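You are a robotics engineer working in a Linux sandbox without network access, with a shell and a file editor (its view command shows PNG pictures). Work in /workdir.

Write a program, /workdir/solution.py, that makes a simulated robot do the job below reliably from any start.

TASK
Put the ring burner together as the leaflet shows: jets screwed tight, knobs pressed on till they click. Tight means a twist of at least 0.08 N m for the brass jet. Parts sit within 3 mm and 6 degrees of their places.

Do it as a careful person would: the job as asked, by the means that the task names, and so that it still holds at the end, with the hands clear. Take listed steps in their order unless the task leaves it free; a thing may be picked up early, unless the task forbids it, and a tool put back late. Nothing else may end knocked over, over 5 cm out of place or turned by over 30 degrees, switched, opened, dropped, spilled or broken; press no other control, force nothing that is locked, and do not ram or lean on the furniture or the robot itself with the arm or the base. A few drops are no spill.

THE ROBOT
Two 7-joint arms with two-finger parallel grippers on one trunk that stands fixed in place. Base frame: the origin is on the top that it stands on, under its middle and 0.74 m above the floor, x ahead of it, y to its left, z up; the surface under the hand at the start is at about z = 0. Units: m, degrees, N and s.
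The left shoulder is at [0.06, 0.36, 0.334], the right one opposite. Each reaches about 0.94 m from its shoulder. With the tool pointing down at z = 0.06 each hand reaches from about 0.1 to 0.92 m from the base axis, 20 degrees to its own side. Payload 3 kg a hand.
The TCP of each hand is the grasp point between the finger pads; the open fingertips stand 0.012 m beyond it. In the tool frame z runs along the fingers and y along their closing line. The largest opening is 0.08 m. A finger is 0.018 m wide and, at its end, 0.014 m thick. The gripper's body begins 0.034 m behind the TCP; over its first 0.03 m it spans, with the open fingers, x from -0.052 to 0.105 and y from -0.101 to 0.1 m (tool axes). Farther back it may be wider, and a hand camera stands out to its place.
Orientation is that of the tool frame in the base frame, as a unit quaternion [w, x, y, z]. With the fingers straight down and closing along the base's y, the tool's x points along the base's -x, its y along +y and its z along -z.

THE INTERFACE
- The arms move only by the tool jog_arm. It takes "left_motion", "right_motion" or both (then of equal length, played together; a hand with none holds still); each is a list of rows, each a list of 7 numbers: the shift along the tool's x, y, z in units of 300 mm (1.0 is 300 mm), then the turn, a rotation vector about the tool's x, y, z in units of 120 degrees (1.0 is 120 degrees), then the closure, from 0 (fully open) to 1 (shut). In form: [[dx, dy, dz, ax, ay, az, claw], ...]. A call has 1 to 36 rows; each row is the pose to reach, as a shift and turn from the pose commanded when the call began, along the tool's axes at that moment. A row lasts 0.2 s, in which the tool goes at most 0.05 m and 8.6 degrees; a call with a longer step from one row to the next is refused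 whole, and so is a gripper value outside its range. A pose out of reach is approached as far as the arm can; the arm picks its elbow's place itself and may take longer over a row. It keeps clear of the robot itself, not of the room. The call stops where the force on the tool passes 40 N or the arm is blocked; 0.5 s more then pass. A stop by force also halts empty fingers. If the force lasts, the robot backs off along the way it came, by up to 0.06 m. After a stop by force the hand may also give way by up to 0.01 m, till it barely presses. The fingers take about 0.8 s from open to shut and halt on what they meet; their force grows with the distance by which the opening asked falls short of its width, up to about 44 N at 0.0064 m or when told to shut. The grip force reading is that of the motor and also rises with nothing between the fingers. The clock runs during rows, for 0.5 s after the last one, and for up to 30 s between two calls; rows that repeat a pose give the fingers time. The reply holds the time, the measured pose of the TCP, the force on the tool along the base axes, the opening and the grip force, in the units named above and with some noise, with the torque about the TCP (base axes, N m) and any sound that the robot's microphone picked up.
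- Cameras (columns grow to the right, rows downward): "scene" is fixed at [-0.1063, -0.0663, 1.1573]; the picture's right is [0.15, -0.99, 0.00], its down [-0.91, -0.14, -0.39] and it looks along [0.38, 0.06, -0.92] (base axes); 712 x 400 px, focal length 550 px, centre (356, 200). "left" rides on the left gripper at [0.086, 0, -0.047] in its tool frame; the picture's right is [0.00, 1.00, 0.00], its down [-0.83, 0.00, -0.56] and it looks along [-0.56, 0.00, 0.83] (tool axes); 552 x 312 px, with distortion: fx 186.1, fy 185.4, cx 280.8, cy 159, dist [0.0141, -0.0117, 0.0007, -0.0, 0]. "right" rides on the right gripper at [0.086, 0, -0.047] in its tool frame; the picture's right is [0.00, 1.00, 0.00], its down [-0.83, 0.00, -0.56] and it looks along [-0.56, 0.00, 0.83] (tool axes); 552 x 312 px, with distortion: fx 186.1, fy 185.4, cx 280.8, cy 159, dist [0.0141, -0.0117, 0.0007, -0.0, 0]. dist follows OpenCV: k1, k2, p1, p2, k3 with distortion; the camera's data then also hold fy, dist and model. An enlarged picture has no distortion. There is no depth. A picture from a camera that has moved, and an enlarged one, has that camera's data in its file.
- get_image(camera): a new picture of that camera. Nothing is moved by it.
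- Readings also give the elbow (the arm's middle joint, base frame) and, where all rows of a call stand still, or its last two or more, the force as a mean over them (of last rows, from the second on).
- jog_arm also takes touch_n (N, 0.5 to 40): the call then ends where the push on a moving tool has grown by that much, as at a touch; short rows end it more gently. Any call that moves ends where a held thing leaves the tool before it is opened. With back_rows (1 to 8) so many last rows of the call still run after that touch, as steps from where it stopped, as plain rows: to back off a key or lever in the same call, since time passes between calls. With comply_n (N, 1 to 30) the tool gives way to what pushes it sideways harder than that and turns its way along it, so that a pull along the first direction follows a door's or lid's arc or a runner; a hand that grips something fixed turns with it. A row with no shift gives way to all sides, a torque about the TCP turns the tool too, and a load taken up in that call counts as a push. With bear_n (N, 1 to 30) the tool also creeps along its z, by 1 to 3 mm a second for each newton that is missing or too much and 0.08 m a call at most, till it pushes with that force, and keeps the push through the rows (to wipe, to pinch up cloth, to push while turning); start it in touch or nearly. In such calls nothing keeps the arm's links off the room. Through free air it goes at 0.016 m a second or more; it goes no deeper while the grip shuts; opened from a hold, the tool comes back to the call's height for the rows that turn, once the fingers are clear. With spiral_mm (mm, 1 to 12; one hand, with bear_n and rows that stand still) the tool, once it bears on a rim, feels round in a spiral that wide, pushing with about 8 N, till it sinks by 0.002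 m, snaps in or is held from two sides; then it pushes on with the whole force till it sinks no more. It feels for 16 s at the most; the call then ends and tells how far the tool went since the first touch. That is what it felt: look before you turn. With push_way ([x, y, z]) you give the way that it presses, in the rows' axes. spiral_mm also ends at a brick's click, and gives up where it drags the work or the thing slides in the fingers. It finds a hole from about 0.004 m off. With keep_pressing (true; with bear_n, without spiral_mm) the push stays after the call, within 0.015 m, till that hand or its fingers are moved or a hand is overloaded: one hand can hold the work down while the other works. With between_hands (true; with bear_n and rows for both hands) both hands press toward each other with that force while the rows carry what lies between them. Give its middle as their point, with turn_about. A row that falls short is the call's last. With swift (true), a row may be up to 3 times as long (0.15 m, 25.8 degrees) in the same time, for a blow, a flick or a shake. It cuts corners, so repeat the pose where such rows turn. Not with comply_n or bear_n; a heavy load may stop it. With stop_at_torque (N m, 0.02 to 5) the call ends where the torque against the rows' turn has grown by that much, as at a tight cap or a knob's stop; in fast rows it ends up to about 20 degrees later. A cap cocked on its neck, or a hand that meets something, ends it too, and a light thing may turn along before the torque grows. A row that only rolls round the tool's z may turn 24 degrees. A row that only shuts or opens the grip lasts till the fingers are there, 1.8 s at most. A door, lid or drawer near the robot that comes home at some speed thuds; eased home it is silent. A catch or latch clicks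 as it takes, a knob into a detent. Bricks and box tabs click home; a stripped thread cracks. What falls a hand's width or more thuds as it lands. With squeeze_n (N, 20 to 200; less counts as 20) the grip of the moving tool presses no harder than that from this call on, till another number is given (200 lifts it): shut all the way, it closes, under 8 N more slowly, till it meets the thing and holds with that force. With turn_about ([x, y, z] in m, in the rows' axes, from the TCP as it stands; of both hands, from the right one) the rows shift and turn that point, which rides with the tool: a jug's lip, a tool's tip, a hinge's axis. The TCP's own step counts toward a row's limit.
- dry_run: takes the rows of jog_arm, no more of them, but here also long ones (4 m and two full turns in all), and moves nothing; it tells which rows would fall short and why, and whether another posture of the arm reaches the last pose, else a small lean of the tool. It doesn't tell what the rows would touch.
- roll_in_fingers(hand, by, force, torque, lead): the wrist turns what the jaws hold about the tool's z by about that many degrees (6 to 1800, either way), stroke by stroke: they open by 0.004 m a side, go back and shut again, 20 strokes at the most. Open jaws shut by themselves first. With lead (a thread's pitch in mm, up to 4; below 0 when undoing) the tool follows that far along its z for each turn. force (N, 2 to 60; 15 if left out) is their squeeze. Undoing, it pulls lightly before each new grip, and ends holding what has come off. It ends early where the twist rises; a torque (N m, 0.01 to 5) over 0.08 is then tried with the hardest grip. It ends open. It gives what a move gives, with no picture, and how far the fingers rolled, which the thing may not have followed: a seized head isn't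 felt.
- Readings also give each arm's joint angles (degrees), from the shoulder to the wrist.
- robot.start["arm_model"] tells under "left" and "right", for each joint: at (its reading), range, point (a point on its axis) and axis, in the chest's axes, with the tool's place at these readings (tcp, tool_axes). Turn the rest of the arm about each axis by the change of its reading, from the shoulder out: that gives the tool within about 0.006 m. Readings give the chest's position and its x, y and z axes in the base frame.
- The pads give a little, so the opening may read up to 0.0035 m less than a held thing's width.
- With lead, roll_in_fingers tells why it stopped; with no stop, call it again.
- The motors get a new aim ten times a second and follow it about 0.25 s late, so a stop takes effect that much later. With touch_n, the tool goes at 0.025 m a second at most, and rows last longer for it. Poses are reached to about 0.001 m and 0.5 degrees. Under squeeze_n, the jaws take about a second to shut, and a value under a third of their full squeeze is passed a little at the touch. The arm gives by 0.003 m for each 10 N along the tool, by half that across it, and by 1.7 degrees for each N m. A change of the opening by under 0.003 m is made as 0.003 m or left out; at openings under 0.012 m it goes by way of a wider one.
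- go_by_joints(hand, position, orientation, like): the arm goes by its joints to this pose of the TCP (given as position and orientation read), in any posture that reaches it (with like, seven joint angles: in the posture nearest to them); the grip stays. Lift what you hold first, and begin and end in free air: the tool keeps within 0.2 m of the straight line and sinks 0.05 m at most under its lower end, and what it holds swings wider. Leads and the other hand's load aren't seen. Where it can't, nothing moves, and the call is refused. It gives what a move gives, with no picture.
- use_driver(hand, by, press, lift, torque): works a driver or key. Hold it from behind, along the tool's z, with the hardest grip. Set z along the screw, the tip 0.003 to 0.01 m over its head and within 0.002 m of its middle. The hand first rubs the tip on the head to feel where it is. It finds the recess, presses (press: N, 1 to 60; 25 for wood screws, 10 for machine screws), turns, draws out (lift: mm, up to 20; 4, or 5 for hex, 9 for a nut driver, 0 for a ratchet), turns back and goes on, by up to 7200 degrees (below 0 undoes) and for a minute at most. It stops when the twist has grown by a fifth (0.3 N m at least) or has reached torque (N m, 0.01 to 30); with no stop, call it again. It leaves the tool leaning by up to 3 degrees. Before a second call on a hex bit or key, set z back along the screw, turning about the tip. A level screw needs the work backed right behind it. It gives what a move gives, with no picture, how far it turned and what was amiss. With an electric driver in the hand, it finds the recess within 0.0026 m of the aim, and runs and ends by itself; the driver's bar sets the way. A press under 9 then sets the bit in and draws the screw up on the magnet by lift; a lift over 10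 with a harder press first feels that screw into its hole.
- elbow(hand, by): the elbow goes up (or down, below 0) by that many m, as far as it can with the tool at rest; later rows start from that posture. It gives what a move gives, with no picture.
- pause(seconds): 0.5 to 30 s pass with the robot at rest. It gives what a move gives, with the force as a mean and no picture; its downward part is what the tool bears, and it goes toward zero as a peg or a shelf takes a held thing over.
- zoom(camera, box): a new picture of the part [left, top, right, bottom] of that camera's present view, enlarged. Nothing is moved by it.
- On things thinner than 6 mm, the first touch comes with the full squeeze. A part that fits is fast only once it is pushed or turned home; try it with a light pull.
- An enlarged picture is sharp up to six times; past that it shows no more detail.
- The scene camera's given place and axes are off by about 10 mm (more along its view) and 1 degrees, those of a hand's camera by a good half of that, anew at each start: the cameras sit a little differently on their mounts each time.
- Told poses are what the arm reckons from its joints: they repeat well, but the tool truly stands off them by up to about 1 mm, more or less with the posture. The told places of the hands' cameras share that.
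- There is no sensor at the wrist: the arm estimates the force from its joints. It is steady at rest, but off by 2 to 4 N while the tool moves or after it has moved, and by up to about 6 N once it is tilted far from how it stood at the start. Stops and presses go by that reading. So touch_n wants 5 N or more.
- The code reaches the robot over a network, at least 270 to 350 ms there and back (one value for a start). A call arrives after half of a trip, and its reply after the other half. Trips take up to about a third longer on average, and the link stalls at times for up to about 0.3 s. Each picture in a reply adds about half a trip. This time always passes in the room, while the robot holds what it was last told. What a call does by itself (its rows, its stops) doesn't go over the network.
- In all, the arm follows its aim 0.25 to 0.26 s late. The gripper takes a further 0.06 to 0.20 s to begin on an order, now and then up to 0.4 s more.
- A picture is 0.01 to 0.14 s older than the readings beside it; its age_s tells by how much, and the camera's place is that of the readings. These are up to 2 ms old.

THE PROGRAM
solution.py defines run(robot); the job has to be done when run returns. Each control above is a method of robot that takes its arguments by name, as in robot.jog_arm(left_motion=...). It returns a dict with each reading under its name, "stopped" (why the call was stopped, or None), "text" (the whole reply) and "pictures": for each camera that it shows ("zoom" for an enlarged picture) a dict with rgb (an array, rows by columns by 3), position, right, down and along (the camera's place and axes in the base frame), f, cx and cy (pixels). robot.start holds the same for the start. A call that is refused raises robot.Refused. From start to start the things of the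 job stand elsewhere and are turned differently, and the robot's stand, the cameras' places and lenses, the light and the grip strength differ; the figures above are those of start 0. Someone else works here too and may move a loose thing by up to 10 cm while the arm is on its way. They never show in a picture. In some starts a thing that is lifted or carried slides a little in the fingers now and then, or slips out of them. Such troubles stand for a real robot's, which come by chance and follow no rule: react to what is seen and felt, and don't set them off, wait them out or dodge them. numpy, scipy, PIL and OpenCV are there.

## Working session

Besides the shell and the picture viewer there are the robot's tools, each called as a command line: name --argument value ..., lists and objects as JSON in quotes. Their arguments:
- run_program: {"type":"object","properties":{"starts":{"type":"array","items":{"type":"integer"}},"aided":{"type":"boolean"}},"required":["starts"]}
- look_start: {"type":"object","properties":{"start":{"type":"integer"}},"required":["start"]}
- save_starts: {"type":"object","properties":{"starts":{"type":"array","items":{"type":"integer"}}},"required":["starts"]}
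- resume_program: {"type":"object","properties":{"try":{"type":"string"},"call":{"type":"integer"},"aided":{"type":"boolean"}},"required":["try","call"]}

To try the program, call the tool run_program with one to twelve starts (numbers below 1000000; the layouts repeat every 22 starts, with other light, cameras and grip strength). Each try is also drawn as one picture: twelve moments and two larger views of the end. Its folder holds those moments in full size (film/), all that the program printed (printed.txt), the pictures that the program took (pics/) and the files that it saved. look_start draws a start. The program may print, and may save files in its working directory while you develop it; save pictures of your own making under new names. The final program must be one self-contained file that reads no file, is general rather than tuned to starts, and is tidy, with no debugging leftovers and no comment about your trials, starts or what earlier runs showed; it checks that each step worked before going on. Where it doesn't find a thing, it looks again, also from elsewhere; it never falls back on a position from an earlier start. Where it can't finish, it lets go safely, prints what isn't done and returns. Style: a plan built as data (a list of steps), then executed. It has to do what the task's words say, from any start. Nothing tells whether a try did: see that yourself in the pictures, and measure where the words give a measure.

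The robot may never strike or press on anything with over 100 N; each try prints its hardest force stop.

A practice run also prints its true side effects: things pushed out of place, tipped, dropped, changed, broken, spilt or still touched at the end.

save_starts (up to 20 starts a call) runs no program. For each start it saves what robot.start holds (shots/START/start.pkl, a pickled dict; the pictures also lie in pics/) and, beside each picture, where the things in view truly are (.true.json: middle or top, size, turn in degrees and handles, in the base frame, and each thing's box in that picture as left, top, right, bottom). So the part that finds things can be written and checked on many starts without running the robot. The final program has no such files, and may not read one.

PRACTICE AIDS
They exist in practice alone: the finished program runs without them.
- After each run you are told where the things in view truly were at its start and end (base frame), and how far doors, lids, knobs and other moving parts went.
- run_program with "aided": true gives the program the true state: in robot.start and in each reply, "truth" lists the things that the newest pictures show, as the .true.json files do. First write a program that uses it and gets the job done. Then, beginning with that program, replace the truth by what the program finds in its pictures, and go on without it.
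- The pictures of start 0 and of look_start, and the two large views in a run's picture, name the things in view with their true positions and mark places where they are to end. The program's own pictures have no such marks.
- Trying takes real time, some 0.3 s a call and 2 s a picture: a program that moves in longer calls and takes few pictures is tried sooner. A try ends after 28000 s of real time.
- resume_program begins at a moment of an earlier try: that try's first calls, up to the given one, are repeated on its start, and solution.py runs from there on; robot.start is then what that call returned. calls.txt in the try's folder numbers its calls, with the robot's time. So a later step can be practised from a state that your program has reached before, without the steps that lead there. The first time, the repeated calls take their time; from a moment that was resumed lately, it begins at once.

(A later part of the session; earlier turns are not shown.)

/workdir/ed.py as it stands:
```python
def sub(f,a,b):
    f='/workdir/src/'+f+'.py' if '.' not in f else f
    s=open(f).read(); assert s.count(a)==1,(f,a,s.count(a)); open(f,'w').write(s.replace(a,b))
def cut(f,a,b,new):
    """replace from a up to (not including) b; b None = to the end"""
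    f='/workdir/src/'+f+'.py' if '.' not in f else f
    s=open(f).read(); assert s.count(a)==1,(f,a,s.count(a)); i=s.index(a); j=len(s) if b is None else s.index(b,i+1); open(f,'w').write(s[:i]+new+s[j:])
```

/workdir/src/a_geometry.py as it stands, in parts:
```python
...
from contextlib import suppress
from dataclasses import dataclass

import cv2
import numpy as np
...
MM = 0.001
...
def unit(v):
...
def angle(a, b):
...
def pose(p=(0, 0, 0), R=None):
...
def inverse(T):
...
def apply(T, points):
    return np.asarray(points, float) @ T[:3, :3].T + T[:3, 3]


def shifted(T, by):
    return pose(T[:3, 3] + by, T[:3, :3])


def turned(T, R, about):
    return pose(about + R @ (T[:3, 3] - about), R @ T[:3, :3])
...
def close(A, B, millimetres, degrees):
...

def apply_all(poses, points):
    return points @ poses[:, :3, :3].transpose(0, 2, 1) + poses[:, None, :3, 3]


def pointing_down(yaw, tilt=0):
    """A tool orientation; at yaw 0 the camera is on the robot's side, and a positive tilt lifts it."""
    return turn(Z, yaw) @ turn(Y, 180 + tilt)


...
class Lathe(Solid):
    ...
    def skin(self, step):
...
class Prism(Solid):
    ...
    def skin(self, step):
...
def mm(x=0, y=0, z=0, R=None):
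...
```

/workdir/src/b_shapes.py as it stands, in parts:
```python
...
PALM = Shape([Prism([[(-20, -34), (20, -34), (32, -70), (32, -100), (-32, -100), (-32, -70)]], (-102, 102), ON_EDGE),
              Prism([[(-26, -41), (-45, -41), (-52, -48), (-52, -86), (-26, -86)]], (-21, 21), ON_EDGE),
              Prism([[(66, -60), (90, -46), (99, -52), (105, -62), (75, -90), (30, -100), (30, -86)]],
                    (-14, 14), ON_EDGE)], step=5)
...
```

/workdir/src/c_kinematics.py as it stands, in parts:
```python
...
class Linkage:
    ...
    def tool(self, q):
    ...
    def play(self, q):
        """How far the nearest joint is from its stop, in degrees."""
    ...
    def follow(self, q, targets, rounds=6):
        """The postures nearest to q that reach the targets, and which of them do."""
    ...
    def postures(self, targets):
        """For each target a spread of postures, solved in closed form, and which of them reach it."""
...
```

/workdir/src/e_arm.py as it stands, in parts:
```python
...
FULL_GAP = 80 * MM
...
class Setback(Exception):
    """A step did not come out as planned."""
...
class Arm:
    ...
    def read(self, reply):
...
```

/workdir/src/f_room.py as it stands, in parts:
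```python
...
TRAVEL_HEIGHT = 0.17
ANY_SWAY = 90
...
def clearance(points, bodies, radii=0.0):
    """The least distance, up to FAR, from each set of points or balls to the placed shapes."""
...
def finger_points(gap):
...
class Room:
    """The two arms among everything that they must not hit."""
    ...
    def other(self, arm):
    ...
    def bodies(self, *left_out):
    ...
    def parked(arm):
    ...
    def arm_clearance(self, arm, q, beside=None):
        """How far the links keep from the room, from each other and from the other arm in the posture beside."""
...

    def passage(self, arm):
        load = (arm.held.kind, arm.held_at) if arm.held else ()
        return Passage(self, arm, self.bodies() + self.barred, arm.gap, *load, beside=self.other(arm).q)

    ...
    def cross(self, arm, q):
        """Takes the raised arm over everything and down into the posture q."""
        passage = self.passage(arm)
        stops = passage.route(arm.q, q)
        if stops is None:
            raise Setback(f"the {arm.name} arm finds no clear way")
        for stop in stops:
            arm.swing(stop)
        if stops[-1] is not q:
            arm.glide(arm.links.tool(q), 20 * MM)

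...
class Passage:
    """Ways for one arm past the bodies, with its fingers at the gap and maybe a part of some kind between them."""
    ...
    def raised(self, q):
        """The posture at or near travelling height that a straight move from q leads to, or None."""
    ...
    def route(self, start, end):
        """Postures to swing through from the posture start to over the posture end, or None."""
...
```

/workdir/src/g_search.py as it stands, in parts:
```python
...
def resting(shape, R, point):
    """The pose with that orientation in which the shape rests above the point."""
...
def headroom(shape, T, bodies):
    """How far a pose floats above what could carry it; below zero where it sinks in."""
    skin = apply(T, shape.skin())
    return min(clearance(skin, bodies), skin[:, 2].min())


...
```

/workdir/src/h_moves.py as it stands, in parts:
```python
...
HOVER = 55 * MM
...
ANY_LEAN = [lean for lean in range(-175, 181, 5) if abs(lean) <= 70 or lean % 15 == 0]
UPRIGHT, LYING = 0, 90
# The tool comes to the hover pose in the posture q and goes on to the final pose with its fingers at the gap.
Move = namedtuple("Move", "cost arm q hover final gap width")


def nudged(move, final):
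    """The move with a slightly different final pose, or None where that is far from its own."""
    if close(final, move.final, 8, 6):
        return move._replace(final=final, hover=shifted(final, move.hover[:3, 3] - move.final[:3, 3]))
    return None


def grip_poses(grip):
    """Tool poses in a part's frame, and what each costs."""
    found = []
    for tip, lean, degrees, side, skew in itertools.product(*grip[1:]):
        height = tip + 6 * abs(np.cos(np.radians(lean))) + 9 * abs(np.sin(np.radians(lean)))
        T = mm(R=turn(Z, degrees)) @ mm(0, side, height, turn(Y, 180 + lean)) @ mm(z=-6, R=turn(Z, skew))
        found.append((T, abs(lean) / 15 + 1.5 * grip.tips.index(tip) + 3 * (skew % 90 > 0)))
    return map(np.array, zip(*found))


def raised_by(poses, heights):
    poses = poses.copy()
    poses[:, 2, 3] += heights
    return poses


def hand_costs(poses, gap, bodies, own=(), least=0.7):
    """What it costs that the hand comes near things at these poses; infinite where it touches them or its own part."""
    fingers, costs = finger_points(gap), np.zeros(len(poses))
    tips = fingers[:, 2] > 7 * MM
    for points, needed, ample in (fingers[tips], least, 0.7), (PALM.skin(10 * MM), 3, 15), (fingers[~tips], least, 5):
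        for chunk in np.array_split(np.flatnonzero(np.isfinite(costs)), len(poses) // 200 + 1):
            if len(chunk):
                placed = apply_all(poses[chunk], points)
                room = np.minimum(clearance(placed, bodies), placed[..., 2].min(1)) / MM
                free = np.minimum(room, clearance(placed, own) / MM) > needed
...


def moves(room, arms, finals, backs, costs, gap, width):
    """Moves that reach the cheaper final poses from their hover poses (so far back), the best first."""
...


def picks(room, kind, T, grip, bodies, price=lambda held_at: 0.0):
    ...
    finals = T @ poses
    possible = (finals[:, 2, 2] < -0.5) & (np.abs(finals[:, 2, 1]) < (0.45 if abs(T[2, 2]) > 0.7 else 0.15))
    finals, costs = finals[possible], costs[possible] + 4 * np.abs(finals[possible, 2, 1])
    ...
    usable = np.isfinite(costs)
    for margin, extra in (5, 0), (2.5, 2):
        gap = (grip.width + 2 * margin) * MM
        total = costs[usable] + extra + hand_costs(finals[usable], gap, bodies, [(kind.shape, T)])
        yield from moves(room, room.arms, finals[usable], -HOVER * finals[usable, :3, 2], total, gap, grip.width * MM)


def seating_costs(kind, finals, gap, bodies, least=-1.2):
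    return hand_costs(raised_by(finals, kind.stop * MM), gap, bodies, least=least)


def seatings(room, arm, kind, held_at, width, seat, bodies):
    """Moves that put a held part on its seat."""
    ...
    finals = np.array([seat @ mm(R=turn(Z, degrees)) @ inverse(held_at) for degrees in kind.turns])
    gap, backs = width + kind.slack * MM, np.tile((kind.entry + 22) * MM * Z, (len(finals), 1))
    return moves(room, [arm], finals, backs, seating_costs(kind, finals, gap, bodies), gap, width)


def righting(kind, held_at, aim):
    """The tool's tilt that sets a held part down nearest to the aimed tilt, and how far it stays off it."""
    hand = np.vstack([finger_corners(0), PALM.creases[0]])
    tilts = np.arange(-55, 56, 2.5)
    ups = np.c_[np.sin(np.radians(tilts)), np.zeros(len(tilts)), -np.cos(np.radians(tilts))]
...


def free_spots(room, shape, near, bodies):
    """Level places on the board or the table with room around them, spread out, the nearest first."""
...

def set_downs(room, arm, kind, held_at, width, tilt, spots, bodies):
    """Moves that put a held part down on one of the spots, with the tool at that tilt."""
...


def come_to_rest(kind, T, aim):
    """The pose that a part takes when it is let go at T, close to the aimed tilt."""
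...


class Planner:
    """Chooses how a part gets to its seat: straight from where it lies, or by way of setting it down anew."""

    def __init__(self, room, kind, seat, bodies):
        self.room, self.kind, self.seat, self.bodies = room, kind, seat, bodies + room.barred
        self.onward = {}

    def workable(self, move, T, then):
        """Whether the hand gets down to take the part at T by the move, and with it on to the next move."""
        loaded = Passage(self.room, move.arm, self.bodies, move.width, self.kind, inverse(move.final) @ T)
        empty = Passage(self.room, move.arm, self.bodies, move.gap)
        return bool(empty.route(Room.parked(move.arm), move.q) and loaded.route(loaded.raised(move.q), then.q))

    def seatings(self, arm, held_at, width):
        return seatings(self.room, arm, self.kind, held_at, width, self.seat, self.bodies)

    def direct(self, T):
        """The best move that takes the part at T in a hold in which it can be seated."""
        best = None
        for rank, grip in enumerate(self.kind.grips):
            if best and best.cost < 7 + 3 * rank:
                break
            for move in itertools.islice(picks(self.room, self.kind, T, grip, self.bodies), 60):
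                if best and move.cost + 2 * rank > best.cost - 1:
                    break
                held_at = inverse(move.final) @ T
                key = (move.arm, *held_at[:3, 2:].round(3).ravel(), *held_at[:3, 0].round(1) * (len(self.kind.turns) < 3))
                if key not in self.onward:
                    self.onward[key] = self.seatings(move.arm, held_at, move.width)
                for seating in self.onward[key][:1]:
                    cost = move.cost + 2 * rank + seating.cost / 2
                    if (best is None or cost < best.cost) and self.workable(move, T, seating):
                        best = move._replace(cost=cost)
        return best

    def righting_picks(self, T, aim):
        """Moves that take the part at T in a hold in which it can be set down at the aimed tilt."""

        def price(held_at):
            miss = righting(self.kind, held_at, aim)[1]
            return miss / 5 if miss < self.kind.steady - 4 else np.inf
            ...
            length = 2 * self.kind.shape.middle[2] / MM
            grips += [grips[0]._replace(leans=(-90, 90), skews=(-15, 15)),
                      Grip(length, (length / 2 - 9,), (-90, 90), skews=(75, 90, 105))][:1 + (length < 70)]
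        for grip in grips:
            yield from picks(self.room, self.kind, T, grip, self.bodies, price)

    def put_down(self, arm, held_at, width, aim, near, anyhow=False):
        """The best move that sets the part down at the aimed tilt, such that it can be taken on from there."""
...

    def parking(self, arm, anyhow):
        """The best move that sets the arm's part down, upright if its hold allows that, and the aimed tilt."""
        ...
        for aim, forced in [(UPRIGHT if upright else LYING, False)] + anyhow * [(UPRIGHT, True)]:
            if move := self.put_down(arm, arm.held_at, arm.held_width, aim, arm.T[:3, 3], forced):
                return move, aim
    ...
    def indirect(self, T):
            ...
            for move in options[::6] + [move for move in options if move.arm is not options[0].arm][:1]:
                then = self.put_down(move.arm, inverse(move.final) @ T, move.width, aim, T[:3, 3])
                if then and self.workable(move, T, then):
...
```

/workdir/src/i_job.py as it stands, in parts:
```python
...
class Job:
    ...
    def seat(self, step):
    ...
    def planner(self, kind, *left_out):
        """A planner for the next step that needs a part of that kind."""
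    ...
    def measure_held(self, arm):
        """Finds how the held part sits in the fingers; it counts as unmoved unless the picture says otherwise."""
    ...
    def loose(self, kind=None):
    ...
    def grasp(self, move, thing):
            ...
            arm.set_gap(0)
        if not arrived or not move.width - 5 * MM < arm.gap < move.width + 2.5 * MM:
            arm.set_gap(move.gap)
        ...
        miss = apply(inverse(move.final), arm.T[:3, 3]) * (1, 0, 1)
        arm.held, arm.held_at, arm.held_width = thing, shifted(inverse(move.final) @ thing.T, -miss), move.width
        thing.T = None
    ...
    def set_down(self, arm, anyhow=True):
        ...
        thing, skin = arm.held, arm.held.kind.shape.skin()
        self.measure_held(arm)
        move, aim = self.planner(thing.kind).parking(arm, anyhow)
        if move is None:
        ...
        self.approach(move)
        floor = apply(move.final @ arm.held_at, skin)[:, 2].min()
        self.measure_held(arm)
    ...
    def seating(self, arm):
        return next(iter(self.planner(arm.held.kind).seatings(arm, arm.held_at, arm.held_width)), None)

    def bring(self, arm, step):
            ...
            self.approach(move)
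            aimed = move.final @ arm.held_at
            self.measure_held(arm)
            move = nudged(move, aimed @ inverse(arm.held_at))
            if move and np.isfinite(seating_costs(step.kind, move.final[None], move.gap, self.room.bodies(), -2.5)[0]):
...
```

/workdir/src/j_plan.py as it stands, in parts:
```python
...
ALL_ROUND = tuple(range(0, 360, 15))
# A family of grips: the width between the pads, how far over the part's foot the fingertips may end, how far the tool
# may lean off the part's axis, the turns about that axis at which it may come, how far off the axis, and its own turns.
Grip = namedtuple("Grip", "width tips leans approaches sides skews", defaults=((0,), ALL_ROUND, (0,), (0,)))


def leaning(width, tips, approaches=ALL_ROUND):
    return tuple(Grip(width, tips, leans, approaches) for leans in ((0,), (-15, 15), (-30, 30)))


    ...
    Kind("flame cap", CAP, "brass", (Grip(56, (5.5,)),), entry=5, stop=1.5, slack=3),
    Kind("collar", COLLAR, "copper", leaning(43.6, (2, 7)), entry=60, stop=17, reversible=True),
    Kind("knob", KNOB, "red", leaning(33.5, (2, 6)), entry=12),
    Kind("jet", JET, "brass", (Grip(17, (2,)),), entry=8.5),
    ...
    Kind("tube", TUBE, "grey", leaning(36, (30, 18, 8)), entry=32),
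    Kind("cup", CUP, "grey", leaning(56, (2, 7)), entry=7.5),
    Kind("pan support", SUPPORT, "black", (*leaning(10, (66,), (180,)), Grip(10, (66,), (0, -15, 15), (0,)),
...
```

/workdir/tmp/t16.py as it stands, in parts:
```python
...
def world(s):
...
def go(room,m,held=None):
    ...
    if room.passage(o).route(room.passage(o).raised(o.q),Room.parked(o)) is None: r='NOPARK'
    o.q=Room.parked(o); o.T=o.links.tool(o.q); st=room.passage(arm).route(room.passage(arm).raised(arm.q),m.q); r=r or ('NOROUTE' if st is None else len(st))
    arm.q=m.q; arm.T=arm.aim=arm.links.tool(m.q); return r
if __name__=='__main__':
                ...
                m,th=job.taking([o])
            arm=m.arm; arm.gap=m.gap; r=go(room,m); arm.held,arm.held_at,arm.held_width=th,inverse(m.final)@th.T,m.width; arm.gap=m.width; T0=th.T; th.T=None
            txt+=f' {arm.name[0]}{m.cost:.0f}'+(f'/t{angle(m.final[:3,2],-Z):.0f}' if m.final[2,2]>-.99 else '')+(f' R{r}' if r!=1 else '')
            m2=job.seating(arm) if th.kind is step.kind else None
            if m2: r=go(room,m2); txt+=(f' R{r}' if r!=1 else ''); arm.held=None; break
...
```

```bash
cd /workdir; python - <<'E'
from ed import *
sub('j_plan','leaning(43.6, (2, 7))','leaning(43.6, (2, 7, 11))')
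sub('j_plan','leaning(33.5, (2, 6))','leaning(33.5, (2, 6, 10))')
sub('j_plan','leaning(56, (2, 7))','leaning(56, (2, 7, 10))')
cut('j_plan','# A family of grips','\n\ndef leaning','''# A family of grips: the width between the pads, how far over the part's foot the fingertips may end, how far the tool
# may lean off the part's axis, the turns about that axis at which it may come, how far off the axis, its own turns, and
# how much room each open finger leaves.
Grip = namedtuple("Grip", "width tips leans approaches sides skews margins",
                  defaults=((0,), ALL_ROUND, (0,), (0,), (5, 2.5)))
''')
sub('h_moves',"for tip, lean, degrees, side, skew in itertools.product(*grip[1:]):","for tip, lean, degrees, side, skew in itertools.product(*grip[1:-1]):")
sub('h_moves',"3 * (skew % 90 > 0)","min(skew % 90, -skew % 90) / 5")
sub('h_moves',"(finals[:, 2, 2] < -0.5)","(finals[:, 2, 2] < -0.3)")
sub('h_moves',"""    for margin, extra in (5, 0), (2.5, 2):
""","""    for rank, margin in enumerate(grip.margins):
""")
sub('h_moves',"costs[usable] + extra + ","costs[usable] + 2 * rank + ")
sub('h_moves',"tilts = np.arange(-55, 56, 2.5)","tilts = np.arange(-70, 71, 2.5)")
sub('h_moves',"""            grips += [grips[0]._replace(leans=(-90, 90), skews=(-15, 15)),
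                      Grip(length, (length / 2 - 9,), (-90, 90), skews=(75, 90, 105))][:1 + (length < 70)]
""","""            grips += [grips[0]._replace(leans=(-90, 90), skews=(-30, -15, 15, 30), margins=(9,)),
                      Grip(length, (length / 2 - 9,), (-90, 90), skews=(75, 90, 105), margins=(7,))][:1 + (length < 66)]
""")
cut('h_moves',"def set_downs(","def come_to_rest",'''def set_downs(room, arm, kind, held_at, width, tilt, spot, bodies):
    """Moves that put a held part down on the spot, with the tool at that tilt."""
    finals = np.array([resting(kind.shape, pointing_down(yaw, tilt) @ held_at[:3, :3], spot) @ inverse(held_at)
                       for yaw in range(0, 360, 20)])
    gap, backs = width + 12 * MM, np.tile(30 * MM * Z, (len(finals), 1))
    return moves(room, [arm], finals, backs, hand_costs(finals, gap, bodies), gap, width)


''')
cut('h_moves',"    def put_down(self","    def parking(",'''    @cached_property
    def spots(self):
        return free_spots(self.room, self.kind.shape, self.seat[:3, 3], self.bodies)

    def is_handy(self, T, aim):
        """Whether a part that was set down at T at the aimed tilt can be taken on from there."""
        key = tuple(T[:3, 2:].round(2).ravel())
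        if key not in self.handy:
            self.handy[key] = self.direct(T) if aim == UPRIGHT else next(self.righting_picks(T, UPRIGHT), None)
        return self.handy[key] is not None

    def put_down(self, arm, held_at, width, aim, anyhow=False):
        """The best move that sets the part down at the aimed tilt in a handy place, or else anyhow."""
        tilt, miss = righting(self.kind, held_at, aim)
        if miss >= self.kind.steady and not anyhow:
            return None
        passage = Passage(self.room, arm, self.bodies, width, self.kind, held_at)
        options = [(move.cost + 0.2 * rank + 2 * choice, move) for rank, spot in enumerate(self.spots) for choice, move in
                   enumerate(set_downs(self.room, arm, self.kind, held_at, width, tilt, spot, self.bodies)[:6:3])]
        for _, move in sorted(options, key=lambda option: option[0]):
            if passage.raised(move.q) is not None and (
                    anyhow or self.is_handy(come_to_rest(self.kind, move.final @ held_at, aim), aim)):
                return move
        return None

''')
sub('h_moves',"self.onward = {}","self.onward, self.handy = {}, {}")
sub('h_moves',"aim, arm.T[:3, 3], forced)","aim, forced)")
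sub('h_moves',"move.width, aim, T[:3, 3])","move.width, aim)")
sub('a_geometry',"from dataclasses import dataclass\n","from dataclasses import dataclass\nfrom functools import cached_property\n")
sub('i_job',"not move.width - 5 * MM < arm.gap < move.width + 2.5 * MM","not move.width - 5 * MM < arm.gap < max(move.width + 2.5 * MM, move.gap - 7 * MM)")
E
python dev.py; cat > plan.sh <<'E'
#!/bin/bash
# plan.sh "starts a" "starts b"
export OMP_NUM_THREADS=1 OPENBLAS_NUM_THREADS=1
timeout ${T:-570} python tmp/t16.py $1 > tmp/o1 2>&1 &
timeout ${T:-570} python tmp/t16.py $2 > tmp/o2 2>&1; wait
cat tmp/o1 tmp/o2 | sed 's/ R[23]//g'
E
chmod +x plan.sh; ./plan.sh "2 4 19 20 8" "10 18 17 15 11"
```

```text
2006 lines
== 2 79s jet r6|jet r23/t36 RNOROUTE down0 r5|jet r27/t35 down0 l3|tube l3|tube r5|tube l5|collar r6/t18|collar l9/t15|collar l11/t9|cup l2|er ring l4|me ring r3|ame cap l4|support r11/t20|support r13/t15|support r11/t16|support r11/t14|knob r17/t25 down0 l7|knob BLOCKED at [ 0.177 -0.489  0.006] t21 by None
== 4 115s jet r21/t29 down0 l3|jet r112/t15 down90 r107 down90 r107 down90 r107 down90 r107 down90|jet r115/t15 down90 r25/t40 down0 l4|tube l3|tube r5|tube l7/t15|collar l4|collar r6|collar l9/t15|cup r4|er ring r5|me ring r3|ame cap r4|support r13/t16|support r13/t15|support r11/t15|support r10/t15|knob BLOCKED at [ 0.158 -0.492 -0.   ] t0 by None|knob l19/t30 47s
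== 19 49s jet r22/t21 down0 l3|jet r24/t29 down0 l6|jet l26/t32 down0 r3|tube r12/t30|tube l14/t30|tube l18/t60 down0 r6|collar r4|collar l10/t15|collar r13/t30|cup r4|er ring l5|me ring r3|ame cap l4|support l4|support l5|support l4|support l6|knob l7|knob l10/t15
== 20 38s jet l108 down90 l26/t25 down0 r3|jet r112 down90 l24/t20 down0 r6|jet r114 down90 r25/t35 down0 r3|tube r2|tube r3|tube r7|collar r3|collar r6|collar l23/t54 down0 RNOROUTE r5|cup r2|er ring l5|me ring r3|ame cap l4|support l5|support l7|support l11|support r12/t14|knob l9/t9|knob r10/t15
== 8 39s jet r22/t14 down0 l4|jet l22/t22 down0 l4 RNOROUTE|jet l25/t21 down0 l3|tube r4|tube r3|tube r3|collar r3|collar r6|collar r9/t15|cup r2|er ring r4|me ring r3|ame cap r3|support l12|support r11/t16|support r12/t16|support r12/t16|knob l16/t25|knob r29/t52 down0 l8
== 10 182s jet r23/t24 down0 l3|jet r23/t20 down0 r6|jet r114/t16 down90 r26/t20 down0 l3|tube r4|tube r4|tube l9/t15|collar r5|collar r5|collar l6|cup l4|er ring l4|me ring r3|ame cap l4|support r13/t16|support r13/t16|support r11/t15|support r10/t16|knob r24/t55 down0 l16/t15|knob BLOCKED at [ 0.213 -0.449  0.01 ] t0 by None 116s
== 18 70s jet r24/t36 down0 r5|jet r26/t23 down0 r6|jet r26/t37 RNOROUTE down0 l3|tube l2|tube l4|tube l5|collar r5|collar r9|collar BLOCKED at [ 0.168 -0.268 -0.001] t0 by None|cup l5|er ring l4|me ring r3|ame cap l4|support r13/t17|support r13/t16|support r11/t14|support r11/t15|knob r23/t50 down0 l13/t15|knob r10/t20
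== 17 55s jet r4|jet l23/t23 down0 l3|jet l116 down90 r26/t40 down0 r3|tube r2|tube r3|tube r6|collar r3|collar r9/t15|collar l14/t47|cup l8/t15|er ring l4|me ring r3|ame cap r3|support l5|support l7|support l11|support r12/t31|knob l6|knob r6
== 15 62s jet r24/t27 down0 l4|jet r26/t46 down0 r5|jet r113/t15 down90 l23/t20 down0 l3|tube r4|tube r5/t18|tube r10/t15|collar l5|collar r7|collar l9/t15|cup r5|er ring r5|me ring r3|ame cap r3|support r12/t14|support r13/t16|support r11/t16|support r11/t15|knob l11/t15|knob r21/t45 down0 l5
== 11 50s jet r6|jet r25/t19 down0 r6|jet r28/t35 down0 l4|tube r4|tube r4|tube r3|collar r4|collar l7|collar r9/t15|cup l4|er ring l4|me ring r3|ame cap l4|support r12/t14|support r13/t15|support r11/t15|support r11/t16|knob r20/t40 down0 l10|knob BLOCKED at [ 0.168 -0.272  0.   ] t0 by None
```

```bash
cd /workdir; cat > tmp/p10.py <<'E'
exec(open('/workdir/tmp/t16.py').read().split('if __name__')[0])
def upto(s,name):
    job,room=world(s)
    for step in job.plan.values():
        if step.name==name: return job,room,step
        ths=job.loose(step.kind); th=max(ths,key=lambda t:min(np.hypot(*(t.T[:2,3]-a.links.shoulder[:2])) for a in room.arms)); th.T=job.seat(step); th.fitted=True; job.done[step.name]=th
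if __name__=='__main__':
  job,room,step=upto(2,'left knob'); kind=step.kind
  print('seat',job.seat(step)[:3,3])
  for grip in kind.grips:
    P,c=grip_poses(grip)
    for held in [inverse(P[i]) for i in range(0,len(P),24)]:
      print(held[:3,2].round(2),held[2,3].round(3),[(a.name,len(m:=seatings(room,a,kind,held,.0335,job.seat(step),room.bodies()+room.barred))) for a in room.arms])
  p=job.planner(kind,*job.loose(kind)); print(np.array(p.spots).round(2).tolist())
  for sp in p.spots[:6]:
    t=time.time(); m=p.direct(pose(sp)); print(sp,m and (m.arm.name,m.cost),time.time()-t)
E
python tmp/p10.py
```

```text
seat [ 0.2364 -0.2011  0.046 ]
[-0.  0. -1.] 0.014 [('left', 1), ('right', 1)]
[-0.  0. -1.] 0.018 [('left', 3), ('right', 3)]
[-0.  0. -1.] 0.022 [('left', 3), ('right', 3)]
[-0.26  0.   -0.97] 0.016 [('left', 4), ('right', 2)]
[ 0.26  0.   -0.97] 0.016 [('left', 3), ('right', 1)]
[-0.26  0.   -0.97] 0.02 [('left', 4), ('right', 2)]
[ 0.26  0.   -0.97] 0.02 [('left', 3), ('right', 1)]
[-0.26  0.   -0.97] 0.024 [('left', 4), ('right', 2)]
[ 0.26  0.   -0.97] 0.024 [('left', 3), ('right', 1)]
[-0.5   0.   -0.87] 0.016 [('left', 2), ('right', 1)]
[ 0.5   0.   -0.87] 0.016 [('left', 2), ('right', 1)]
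[-0.5   0.   -0.87] 0.02 [('left', 2), ('right', 1)]
[ 0.5   0.   -0.87] 0.02 [('left', 2), ('right', 1)]
[-0.5   0.   -0.87] 0.023 [('left', 2), ('right', 1)]
[ 0.5   0.   -0.87] 0.023 [('left', 2), ('right', 1)]
[[0.24, -0.12, 0.01], [0.24, -0.08, 0.01], [0.3, -0.08, 0.01], [0.26, -0.36, 0.01], [0.24, -0.02, 0.01], [0.36, -0.06, 0.01], [0.32, -0.4, 0.01], [0.32, 0.0, 0.01], [0.24, -0.44, 0.01], [0.46, -0.08, 0.01], [0.42, -0.4, 0.01], [0.24, 0.08, 0.01], [0.42, 0.02, 0.01], [0.34, 0.1, 0.01]]
[ 0.24 -0.12  0.01] ('left', np.float64(7.918156606061562)) 0.28359198570251465
[ 0.24 -0.08  0.01] ('left', np.float64(4.731124010708941)) 0.18126368522644043
[ 0.3  -0.08  0.01] ('left', np.float64(6.98535481420968)) 0.2287001609802246
[ 0.26 -0.36  0.01] None 0.9656200408935547
[ 0.24 -0.02  0.01] ('left', np.float64(4.720321770226084)) 0.13278412818908691
[ 0.36 -0.06  0.01] ('left', np.float64(4.723321264451666)) 0.13729071617126465
```

```bash
cd /workdir; cat > tmp/p11.py <<'E'
exec(open('/workdir/tmp/p10.py').read().split("if __name__=='__main__':\n  job")[0])
for s,name in (2,'left knob'),(10,'left knob'),(11,'left knob'),(18,'left collar'):
    job,room,step=upto(s,name); kind=step.kind; th=job.loose(kind)[0]; p=job.planner(kind,th); print(s,th.T[:3,3].round(3))
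    o=list(p.righting_picks(th.T,UPRIGHT)); print(len(o))
    for m in o[:60:5]:
        e=Passage(room,m.arm,p.bodies,m.gap); l=Passage(room,m.arm,p.bodies,m.width,kind,inverse(m.final)@th.T); t=time.time()
        then=p.put_down(m.arm,inverse(m.final)@th.T,m.width,UPRIGHT)
        print('  ',m.arm.name,round(m.cost,1),int(angle(m.final[:3,2],-Z)),np.degrees(m.q).round().astype(int),'raise',e.raised(m.q) is not None,l.raised(m.q) is not None,'route',bool(e.route(Room.parked(m.arm),m.q)),'then',then and then.final[:3,3].round(2),then and bool(l.route(l.raised(m.q),then.q)),round(time.time()-t,1))
E
python tmp/p11.py
```

```text
2 [ 0.177 -0.489  0.006]
86
   right 8.1 15 [ -58   14  -19  160 -146  -24  -70] raise False False route False then [ 0.24 -0.08  0.03] False 0.8
   right 8.6 11 [-86  18  49 158 148 -25   4] raise False False route False then [ 0.24 -0.08  0.03] False 0.5
   right 9.7 10 [ -46   10  -25  162 -150  -20  -75] raise False False route False then [ 0.24 -0.08  0.03] False 0.5
   right 9.9 12 [ -26   15  -41  158 -149  -26  -71] raise False False route False then [ 0.24 -0.08  0.03] False 0.5
   right 10.1 10 [ -83    7    5  165 -150  -16  -81] raise True False route True then [ 0.24 -0.08  0.03] False 0.5
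   right 10.5 11 [ -86   18   49  158  148  -25 -176] raise False False route False then [ 0.24 -0.08  0.03] False 0.5
   right 10.8 5 [ -40    7  -24  163 -157  -16  -75] raise False False route False then [ 0.24 -0.08  0.03] False 0.4
   right 11.5 15 [-64  18  27 153 159 -28  -6] raise False False route False then [ 0.24 -0.08  0.03] False 0.5
   right 11.8 15 [ -65   18   27  153  159  -29 -187] raise False False route False then [ 0.24 -0.08  0.03] False 0.5
   right 10.5 14 [ -85   11    2  164 -146  -18  -76] raise False False route False then [ 0.24 -0.08  0.03] False 0.6
   right 11.6 19 [ -69   17  -14  158 -144  -27  -63] raise False False route False then [ 0.24 -0.08  0.03] False 0.5
   right 11.7 24 [ -79   19   -9  158 -143  -29  -56] raise False False route False then [ 0.24 -0.08  0.03] False 0.5
10 [ 0.153 -0.455  0.   ]
69
   right 11.4 45 [-44   8  -1 164   0  53   0] raise True True route True then [ 0.24 -0.08  0.03] True 0.7
   right 12.8 50 [-46  11  -7 160   7  59   0] raise True True route True then [ 0.24 -0.08  0.03] True 0.5
   right 13.3 49 [-76   9   6 164  17  56   4] raise True True route True then [ 0.24 -0.08  0.03] True 0.5
   right 13.8 50 [-44  11  -1 160   0  59   0] raise True True route True then [ 0.24 -0.08  0.04] True 0.5
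   right 14.0 50 [-42  11   5 161  -8  59   0] raise True True route True then [ 0.24 -0.08  0.04] True 0.5
   right 14.5 50 [-14  10 -13 162  -9  57  -5] raise True True route True then [ 0.24 -0.08  0.04] True 0.5
   right 15.5 50 [-12   9  -8 164 -17  56  -4] raise True True route True then [ 0.24 -0.08  0.04] True 0.5
   right 18.5 44 [  -2  -87 -111  162  -67   97   70] raise True True route True then [ 0.24 -0.08  0.04] True 0.5
   right 14.3 45 [-44   8  -1 164   0  53   0] raise True True route True then [ 0.24 -0.08  0.03] True 0.5
   right 14.8 50 [-46  11  -7 160   7  59   0] raise True True route True then [ 0.24 -0.08  0.03] True 0.5
   right 15.3 49 [-76   9   6 164  17  56   4] raise True True route True then [ 0.24 -0.08  0.03] True 0.5
   right 15.6 49 [-76  10   6 164  17  56   4] raise True True route True then [ 0.24 -0.08  0.03] True 0.5
11 [ 0.168 -0.272  0.   ]
0
18 [ 0.168 -0.268 -0.001]
0
```

```bash
cd /workdir; cat > tmp/p12.py <<'E'
exec(open('/workdir/tmp/p10.py').read().split("if __name__=='__main__':\n  job")[0])
names={id(v):k for k,v in list(globals().items()) if isinstance(v,Shape)}
for s,name in (11,'left knob'),(18,'left collar'):
    job,room,step=upto(s,name); kind=step.kind; th=job.loose(kind)[0]; p=job.planner(kind,th); print(s,th.T[:3,3].round(3))
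    g=kind.grips[0]._replace(leans=range(-70,71,5),approaches=range(0,360,5)); P,c=grip_poses(g); F=raised_by(th.T@P,.0015); gap=(g.width+5)*MM
    pts=np.vstack([PALM.skin(10*MM),finger_points(gap)]); W=apply_all(F,pts); need=np.r_[np.full(len(PALM.skin(10*MM)),.003),np.full(len(finger_points(gap)),.0007)]
    C=np.array([clearance(W,[b],need) for b in p.bodies]+[(W[...,2]-need).min(1),clearance(W,[(kind.shape,th.T)],need)]); nm=[names[id(b[0])] for b in p.bodies]+['table','own']
    best=C.min(0); print(' ok',(best>0).sum())
    for i in np.argsort(-best)[:8]:
        o=np.argsort(C[:,i])[:3]; pp=[room.postures(a,F[i:i+1]) for a in room.arms]
        print('  z',F[i,:3,2].round(2),'x',F[i,:3,0].round(2),'h',F[i,2,3].round(3),[(nm[k],float((C[k,i]*1000).round(1))) for k in o],[float(x[1][0].round(1)) for x in pp])
E
python tmp/p12.py
```

```text
11 [ 0.168 -0.272  0.   ]
 ok 0
  z [-0.22 -0.13 -0.97] x [ 0.84  0.48 -0.26] h 0.022 [('BARRED', -1.8), ('BOARD', -1.3), ('FRAME', -0.1)] [1.4, 5.4]
  z [-0.22 -0.13 -0.97] x [ 0.84  0.48 -0.26] h 0.026 [('BARRED', -1.8), ('BOARD', 1.2), ('FRAME', 1.5)] [1.4, 5.5]
  z [-0.21 -0.15 -0.97] x [ 0.79  0.55 -0.26] h 0.026 [('FRAME', -2.0), ('BARRED', -0.6), ('BOARD', 1.2)] [1.4, 5.5]
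  z [-0.3  -0.17 -0.94] x [ 0.81  0.47 -0.34] h 0.026 [('FRAME', -2.1), ('KNOB', 1.1), ('BOARD', 1.2)] [1.0, 5.3]
  z [-0.32 -0.12 -0.94] x [ 0.88  0.32 -0.34] h 0.026 [('FRAME', -2.1), ('KNOB', -1.6), ('BARRED', 1.0)] [1.0, 5.3]
  z [-0.31 -0.14 -0.94] x [ 0.85  0.4  -0.34] h 0.026 [('FRAME', -2.1), ('KNOB', 1.5), ('own', 1.9)] [1.0, 5.3]
  z [-0.22 -0.13 -0.97] x [ 0.84  0.48 -0.26] h 0.018 [('BOARD', -2.5), ('FRAME', -1.8), ('BARRED', -1.8)] [1.4, 5.4]
  z [-0.42 -0.07 -0.91] x [ 0.89  0.16 -0.42] h 0.027 [('KNOB', -2.6), ('FRAME', -2.3), ('own', 2.0)] [1.3, 7.2]
18 [ 0.168 -0.268 -0.001]
 ok 1
  z [-0.34 -0.03 -0.94] x [ 0.94  0.08 -0.34] h 0.026 [('FRAME', 0.5), ('BARRED', 1.4), ('own', 1.9)] [1.4, 4.6]
  z [-0.34 -0.   -0.94] x [ 0.94 -0.   -0.34] h 0.026 [('BARRED', -0.2), ('FRAME', 1.6), ('own', 1.9)] [1.9, 4.9]
  z [-0.06 -0.34 -0.94] x [ 0.16  0.92 -0.34] h 0.026 [('FRAME', -0.7), ('BOARD', 0.8), ('BARRED', 1.0)] [1.4, 5.1]
  z [-0.11 -0.41 -0.91] x [ 0.24  0.87 -0.42] h 0.026 [('FRAME', -0.8), ('BOARD', 0.8), ('own', 1.7)] [0.6, 4.9]
  z [-0.04 -0.5  -0.86] x [ 0.08  0.86 -0.5 ] h 0.026 [('FRAME', -0.9), ('CUP', -0.1), ('BARRED', 0.6)] [1.1, 5.9]
  z [-0.34 -0.   -0.94] x [ 0.94 -0.   -0.34] h 0.022 [('FRAME', -1.0), ('BARRED', -0.2), ('own', 1.7)] [1.9, 4.8]
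  z [-0.08 -0.5  -0.86] x [ 0.15  0.85 -0.5 ] h 0.026 [('FRAME', -1.1), ('CUP', -0.0), ('BOARD', 0.8)] [0.8, 6.2]
  z [-0.07 -0.42 -0.91] x [ 0.16  0.89 -0.42] h 0.026 [('FRAME', -1.3), ('BOARD', 0.8), ('own', 1.7)] [1.0, 5.1]
```

```bash
cd /workdir; python - <<'E'
from ed import *
sub('f_room',"""            raise Setback(f"the {arm.name} arm finds no clear way")
""","""            legs = passage.route(arm.q, self.parked(arm)), passage.route(self.parked(arm), q)
            if None in legs:
                raise Setback(f"the {arm.name} arm finds no clear way")
            stops = legs[0] + legs[1]
""")
sub('f_room',"    def passage(self, arm):",'''    def follow(self, arm, q, targets):
        """The postures near q that reach the targets, and which of them do so with room to spare."""
        q, reached = arm.links.follow(q, targets)
        return q, reached & (arm.links.play(q) > 4) & (self.arm_clearance(arm, q) > 8 * MM)

    def passage(self, arm):''')
sub('a_geometry','''def shifted(T, by):
    return pose(T[:3, 3] + by, T[:3, :3])
''','''def shifted(T, by):
    T = T.copy()
    T[..., :3, 3] += by
    return T
''')
cut('h_moves',"# The tool comes to the hover","def nudged",'''# The tool comes to the hover pose in the posture q and goes on to the final pose with its fingers at the gap.
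# The part, so wide between the pads, has the pose held_at in the tool's frame.
Move = namedtuple("Move", "cost arm q hover final gap width held_at")


''')
cut('h_moves',"def raised_by(","def hand_costs","")
cut('h_moves',"def moves(room","def seating_costs",'''def moves(room, arms, finals, backs, costs, gap, width, holds):
    """Moves that reach the cheaper final poses from their hover poses (so far back), the best first."""
    order, hovers = np.argsort(costs)[:min(720, np.isfinite(costs).sum())], shifted(finals, backs)
    holds, found = np.broadcast_to(holds, finals.shape), {arm: [] for arm in arms}
    for arm, first in itertools.product(arms, range(0, len(order), 72)):
        if len(found[arm]) > 5:
            continue
        chosen = order[first:first + 72]
        q, strains = room.postures(arm, finals[chosen])
        q, good = room.follow(arm, q, hovers[chosen])
        places = hovers[chosen, :3, 3]
        rises, outward = np.maximum(TRAVEL_HEIGHT - places[:, 2:], 0), unit((places - arm.links.shoulder) * (1, 1, 0))
        good &= np.isfinite(strains) & np.any(
            [room.follow(arm, q, shifted(hovers[chosen], rises * (Z + lean * outward)))[1] for lean in (0, 0.7)], axis=0)
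        for index, posture, strain in zip(chosen[good], q[good], strains[good]):
            way = np.abs(posture - arm.q).max()
            cost = costs[index] + strain + min(2.0, 3 * way) + 0.15 * way
            cost += 6 * sum(move.arm is arm and close(move.final, finals[index], 25, 20) for move in room.shunned)
            found[arm].append(Move(cost, arm, posture, hovers[index], finals[index], gap, width, holds[index]))
    return sorted(itertools.chain(*found.values()), key=lambda move: move.cost)


def picks(room, kind, T, grip, bodies, price=lambda held_at: 0.0):
    """Moves that bring the open fingers round a part at T; the price of a hold says how well it serves later."""
    poses, costs = grip_poses(grip)
    centred = T @ poses
    possible = (centred[:, 2, 2] < -0.3) & (np.abs(centred[:, 2, 1]) < (0.45 if abs(T[2, 2]) > 0.7 else 0.15))
    centred, costs = centred[possible], costs[possible] + 4 * np.abs(centred[possible, 2, 1])
    lifts = np.array([0, 1.5, 3, 4.5][:2 if T[2, 2] > 0.99 else 4])
    centred = np.vstack([shifted(centred, lift * MM * Z) for lift in lifts])
    holds = np.linalg.inv(centred) @ T
    costs = (costs + lifts[:, None]).ravel() + [price(held_at) for held_at in holds]
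    centred, holds, costs = (column[np.isfinite(costs)] for column in (centred, holds, costs))
    for rank, (margin, sweep) in enumerate(grip.openings if len(costs) else ()):
        finals, gap = centred @ mm(y=sweep), (grip.width + 2 * (margin + abs(sweep))) * MM
        total = costs + 2 * rank + hand_costs(finals, gap, bodies, [(kind.shape, T)])
        if sweep:
            total += hand_costs(finals, grip.width * MM, bodies)
            total[np.abs(headroom(kind.shape, finals @ holds, bodies) - headroom(kind.shape, T, bodies)) > MM] = np.inf
        yield from moves(room, room.arms, finals, -HOVER * finals[:, :3, 2], total, gap, grip.width * MM, holds)


''')
sub('h_moves',"raised_by(finals, kind.stop * MM)","shifted(finals, kind.stop * MM * Z)")
sub('h_moves',"""    gap, backs = width + kind.slack * MM, np.tile((kind.entry + 22) * MM * Z, (len(finals), 1))
    return moves(room, [arm], finals, backs, seating_costs(kind, finals, gap, bodies), gap, width)""",
"""    gap, back = width + kind.slack * MM, (kind.entry + 22) * MM * Z
    return moves(room, [arm], finals, back, seating_costs(kind, finals, gap, bodies), gap, width, held_at)""")
sub('h_moves',"""    gap, backs = width + 12 * MM, np.tile(30 * MM * Z, (len(finals), 1))
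    return moves(room, [arm], finals, backs, hand_costs(finals, gap, bodies), gap, width)""",
"""    gap = width + 12 * MM
    return moves(room, [arm], finals, 30 * MM * Z, hand_costs(finals, gap, bodies), gap, width, held_at)""")
sub('g_search','''    skin = apply(T, shape.skin())
    return min(clearance(skin, bodies), skin[:, 2].min())''','''    skin = apply(T, shape.skin())
    return np.minimum(clearance(skin, bodies), skin[..., 2].min(-1))''')
sub('a_geometry','''    return np.asarray(points, float) @ T[:3, :3].T + T[:3, 3]
''','''    """The points as placed by a pose, or by each of several."""
    return np.asarray(points, float) @ T[..., :3, :3].swapaxes(-1, -2) + (T[:, None, :3, 3] if T.ndim > 2 else T[:3, 3])
''')
cut('a_geometry','def apply_all(','def pointing_down','')
cut('h_moves','class Planner:',None,'''class Planner:
    """Chooses how a part gets to its seat: straight from where it lies, or by way of setting it down anew."""

    def __init__(self, room, kind, seat, bodies):
        self.room, self.kind, self.seat, self.bodies = room, kind, seat, bodies + room.barred
        self.onward, self.handy = {}, {}

    def can_come(self, move):
        """Whether the empty hand gets to the move."""
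        return Passage(self.room, move.arm, self.bodies, move.gap).route(Room.parked(move.arm), move.q) is not None

    def can_carry(self, q, move):
        """Whether the loaded hand gets from the posture q to the move."""
        passage = Passage(self.room, move.arm, self.bodies, move.width, self.kind, move.held_at)
        return passage.route(passage.raised(q), move.q) is not None

    def seating(self, arm, q, held_at, width):
        """The best move that takes the held part from the posture q to its seat, or None."""
        options = seatings(self.room, arm, self.kind, held_at, width, self.seat, self.bodies)
        return next((move for move in options[:2] + options[2::3][:3] if self.can_carry(q, move)), None)

    def seating_cost(self, move):
        axes = move.held_at[:3, 2:].round(3).ravel(), move.held_at[:3, 0].round(1) * (self.kind.turns != ALL_ROUND)
        key = (move.arm, *np.concatenate(axes))
        if key not in self.onward:
            options = seatings(self.room, move.arm, self.kind, move.held_at, move.width, self.seat, self.bodies)
            self.onward[key] = options[0].cost if options else np.inf
        return self.onward[key]

    def direct(self, T):
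        """The best move that takes the part at T in a hold in which it can be seated, or None."""
        options = []
        for rank, grip in enumerate(self.kind.grips):
            if min((move.cost for move in options), default=np.inf) < 7 + 3 * rank:
                break
            options += [move._replace(cost=move.cost + 2 * rank + self.seating_cost(move) / 2)
                        for move in itertools.islice(picks(self.room, self.kind, T, grip, self.bodies), 40)]
        options = sorted((move for move in options if np.isfinite(move.cost)), key=lambda move: move.cost)
        return next((move for move in varied(options, 5)
                     if self.can_come(move) and self.seating(move.arm, move.q, move.held_at, move.width)), None)

    def righting_picks(self, T, aim):
        """Moves that take the part at T in a hold in which it can be set down at the aimed tilt."""

        def price(held_at):
            miss = righting(self.kind, held_at, aim)[1]
            return miss / 5 if miss < self.kind.steady - 4 else np.inf

        usual, length = self.kind.grips[0], 2 * self.kind.shape.middle[2] / MM
        grips = [usual]
        if self.kind.sway == ANY_SWAY:
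            sweep = (FULL_GAP / MM - usual.width) / 2 - 2.5
            grips = [usual._replace(leans=ANY_LEAN)]
            grips += [grips[0]._replace(openings=[(2.5, share * sweep) for share in (-0.5, 0.5, -1, 1)])]
        if aim == LYING:
            grips[1:1] = [usual._replace(leans=(-90, 90), skews=(-30, -15, 15, 30), openings=((9, 0),)),
                          Grip(length, (length / 2 - 9,), (-90, 90), skews=(75, 90, 105), openings=((7, 0),))]
        for grip in grips:
            yield from varied(picks(self.room, self.kind, T, grip, self.bodies, price), 4)

    @cached_property
    def spots(self):
        return free_spots(self.room, self.kind.shape, self.seat[:3, 3], self.bodies)

    def is_handy(self, T, aim):
        """Whether a part that was set down at T at the aimed tilt can be taken on from there."""
        key = tuple(T[:3, 2:].round(2).ravel())
        if key not in self.handy:
            self.handy[key] = self.direct(T) if aim == UPRIGHT else self.indirect(T, [UPRIGHT])
        return self.handy[key] is not None

    def put_down(self, arm, q, held_at, width, aim, anyhow=False):
        """The best move from the posture q that sets the part down at the aimed tilt in a handy place, or anyhow."""
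        tilt, miss = righting(self.kind, held_at, aim)
        if miss >= self.kind.steady and not anyhow:
            return None
        options = [move._replace(cost=move.cost + 0.2 * rank + 2 * choice) for rank, spot in enumerate(self.spots)
                   for choice, move in enumerate(varied(
                       set_downs(self.room, arm, self.kind, held_at, width, tilt, spot, self.bodies), 2))]
        handy = (move for move in sorted(options, key=lambda move: move.cost)
                 if anyhow or self.is_handy(come_to_rest(self.kind, move.final @ held_at, aim), aim))
        return next((move for move in itertools.islice(handy, 4) if self.can_carry(q, move)), None)

    def parking(self, arm, anyhow):
        """The best move that sets the arm's part down, upright if its hold allows that, and the aimed tilt."""
        upright = righting(self.kind, arm.held_at, UPRIGHT)[1] < self.kind.steady
        for aim, forced in [(UPRIGHT if upright else LYING, False)] + anyhow * [(UPRIGHT, True)]:
            if move := self.put_down(arm, arm.q, arm.held_at, arm.held_width, aim, forced):
                return move, aim
        return None, None

    def indirect(self, T, aims=(UPRIGHT, LYING)):
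        """The best move that takes the part at T so that it can be set down in a handier way, or None."""
        for aim in aims if self.kind.sway == ANY_SWAY and T[2, 2] < 0.7 else [UPRIGHT]:
            for move in self.righting_picks(T, aim):
                if self.can_come(move) and self.put_down(move.arm, move.q, move.held_at, move.width, aim):
                    return move._replace(cost=move.cost + 10 + aim)
        return None
''')
sub('h_moves',"def grip_poses(grip):",'''def varied(options, count):
    """So many of the first moves, leaving out those that are much like an earlier one."""
    given = []
    for move in options:
        if not any(move.arm is other.arm and np.abs(move.q - other.q).max() < 0.6 for other in given):
            given.append(move)
            yield move
            if len(given) == count:
                return


def grip_poses(grip):''')
cut('j_plan','# A family of grips','\n\ndef leaning','''# A family of grips: the width between the pads, how far over the part's foot the fingertips may end, how far the tool
# may lean off the part's axis, the turns about that axis at which it may come, how far off the axis, its own turns, and
# its openings: the room that an open finger leaves, and how far the closing fingers sweep the part along.
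Grip = namedtuple("Grip", "width tips leans approaches sides skews openings",
                  defaults=((0,), ALL_ROUND, (0,), (0,), ((5, 0), (2.5, 0))))
''')
sub('i_job',"shifted(inverse(move.final) @ thing.T, -miss)","shifted(move.held_at, -miss)")
sub('i_job',"max(move.width + 2.5 * MM, move.gap - 7 * MM)","move.width + np.clip(move.gap - move.width - 7 * MM, 2.5 * MM, 8 * MM)")
sub('i_job',"return next(iter(self.planner(arm.held.kind).seatings(arm, arm.held_at, arm.held_width)), None)","return self.planner(arm.held.kind).seating(arm, arm.q, arm.held_at, arm.held_width)")
sub('i_job',"""            aimed = move.final @ arm.held_at
            self.measure_held(arm)
            move = nudged(move, aimed @ inverse(arm.held_at))""","""            self.measure_held(arm)
            move = nudged(move, move.final @ move.held_at @ inverse(arm.held_at))""")
sub('i_job',"floor = apply(move.final @ arm.held_at, skin)[:, 2].min()","floor = apply(move.final @ move.held_at, skin)[:, 2].min()")
sub('tmp/t16.py',"th,inverse(m.final)@th.T,m.width","th,m.held_at,m.width")
cut('tmp/t16.py',"    o.q=Room.parked(o); o.T","    arm.q=m.q;","    o.q=Room.parked(o); o.T=o.links.tool(o.q); P=room.passage(arm); q0=P.raised(arm.q); st=P.route(q0,m.q); r=r or (('VIA' if P.route(q0,Room.parked(arm)) and P.route(Room.parked(arm),m.q) else 'NOROUTE') if st is None else len(st))\n")
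sub('tmp/t16.py',"+(f' R{r}' if r!=1 else '')\n            m2=job","+(f' R{r}' if r!=1 else '')+(' SWEEP' if m.gap-m.width>.019 else '')\n            m2=job")
E
sed -i 's/apply_all(/apply(/g' src/*.py tmp/p12.py; python dev.py; ./plan.sh "2 4 11 20" "10 18 8"
```

```text
2030 lines
== 2 61s jet r6|jet r23/t36 RVIA down0 r5|jet r27/t35 down0 l3|tube l3|tube r5|tube l5|collar r6/t18|collar l9/t15|collar l11/t9|cup l2|er ring l4|me ring r3|ame cap l4|support r11/t20|support r14/t16|support r12/t14|support BLOCKED at [ 0.289 -0.597  0.01 ] t0 by None|knob r18/t18 down0 l10|knob r20/t33 down0 l5
== 4 66s jet r21/t29 down0 l3|jet r112/t15 down90 r27/t20 SWEEP down0 r5|jet r115/t15 down90 r23/t20 down0 l3|tube l3|tube r5|tube l7/t15|collar l4|collar r6|collar l9/t15|cup r4|er ring r5|me ring r2|ame cap r4|support r13/t16|support r13/t15|support r11/t15|support BLOCKED at [ 0.291 -0.593  0.01 ] t2 by None|knob r17/t30 down0 l10|knob r18/t35 down0 l5
== 11 60s jet r6|jet r25/t19 down0 r6|jet r28/t35 down0 l4|tube l4|tube r4|tube r3|collar r4|collar l7|collar r9/t15|cup l4|er ring l4|me ring r3|ame cap l4|support r12/t14|support r13/t15|support r11/t16|support BLOCKED at [ 0.29  -0.595  0.01 ] t0 by None|knob r20/t40 down0 l10|knob l24/t15 SWEEP
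== 20 64s jet l108 down90 l25/t20 down0 r3|jet r112 down90 l24/t20 down0 r6|jet r114 down90 r25/t35 down0 r3|tube r2|tube r3|tube r7|collar r3|collar r6|collar l23/t54 down0 r4|cup r2|er ring l5|me ring r3|ame cap r4|support l5|support l7|support l11|support r12/t14|knob l9/t9|knob r10/t15
== 10 62s jet r23/t20 down0 l3|jet r24/t29 down0 r6|jet l33/t19 SWEEP down0 l4|tube l4|tube r4|tube l9/t15|collar r5|collar r5|collar l6|cup l4|er ring l4|me ring r3|ame cap l4|support r13/t16|support r13/t16|support r11/t16|support BLOCKED at [ 0.288 -0.596  0.009] t1 by None|knob r18/t40 down0 l10|knob r21/t45 down0 l5
== 18 68s jet r24/t36 down0 r5|jet r26/t23 down0 r6|jet r26/t37 RVIA down0 l3|tube l2|tube l4|tube l5|collar r5|collar r9|collar l20/t15 SWEEP|cup l5|er ring l4|me ring r3|ame cap l4|support r13/t17|support r13/t14|support r11/t15|support BLOCKED at [ 0.289 -0.596  0.01 ] t1 by None|knob r17/t16 down0 l9|knob r23/t50 down0 l5
== 8 53s jet r22/t14 down0 l4|jet l22/t22 down0 l4 RVIA|jet l25/t21 down0 l3|tube r4|tube r3|tube r3|collar r3|collar r6|collar r9/t15|cup r2|er ring r4|me ring r3|ame cap r3|support l12|support r11/t16|support r12/t16|support r12/t16|knob l16/t25|knob r29/t52 down0 l8
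```

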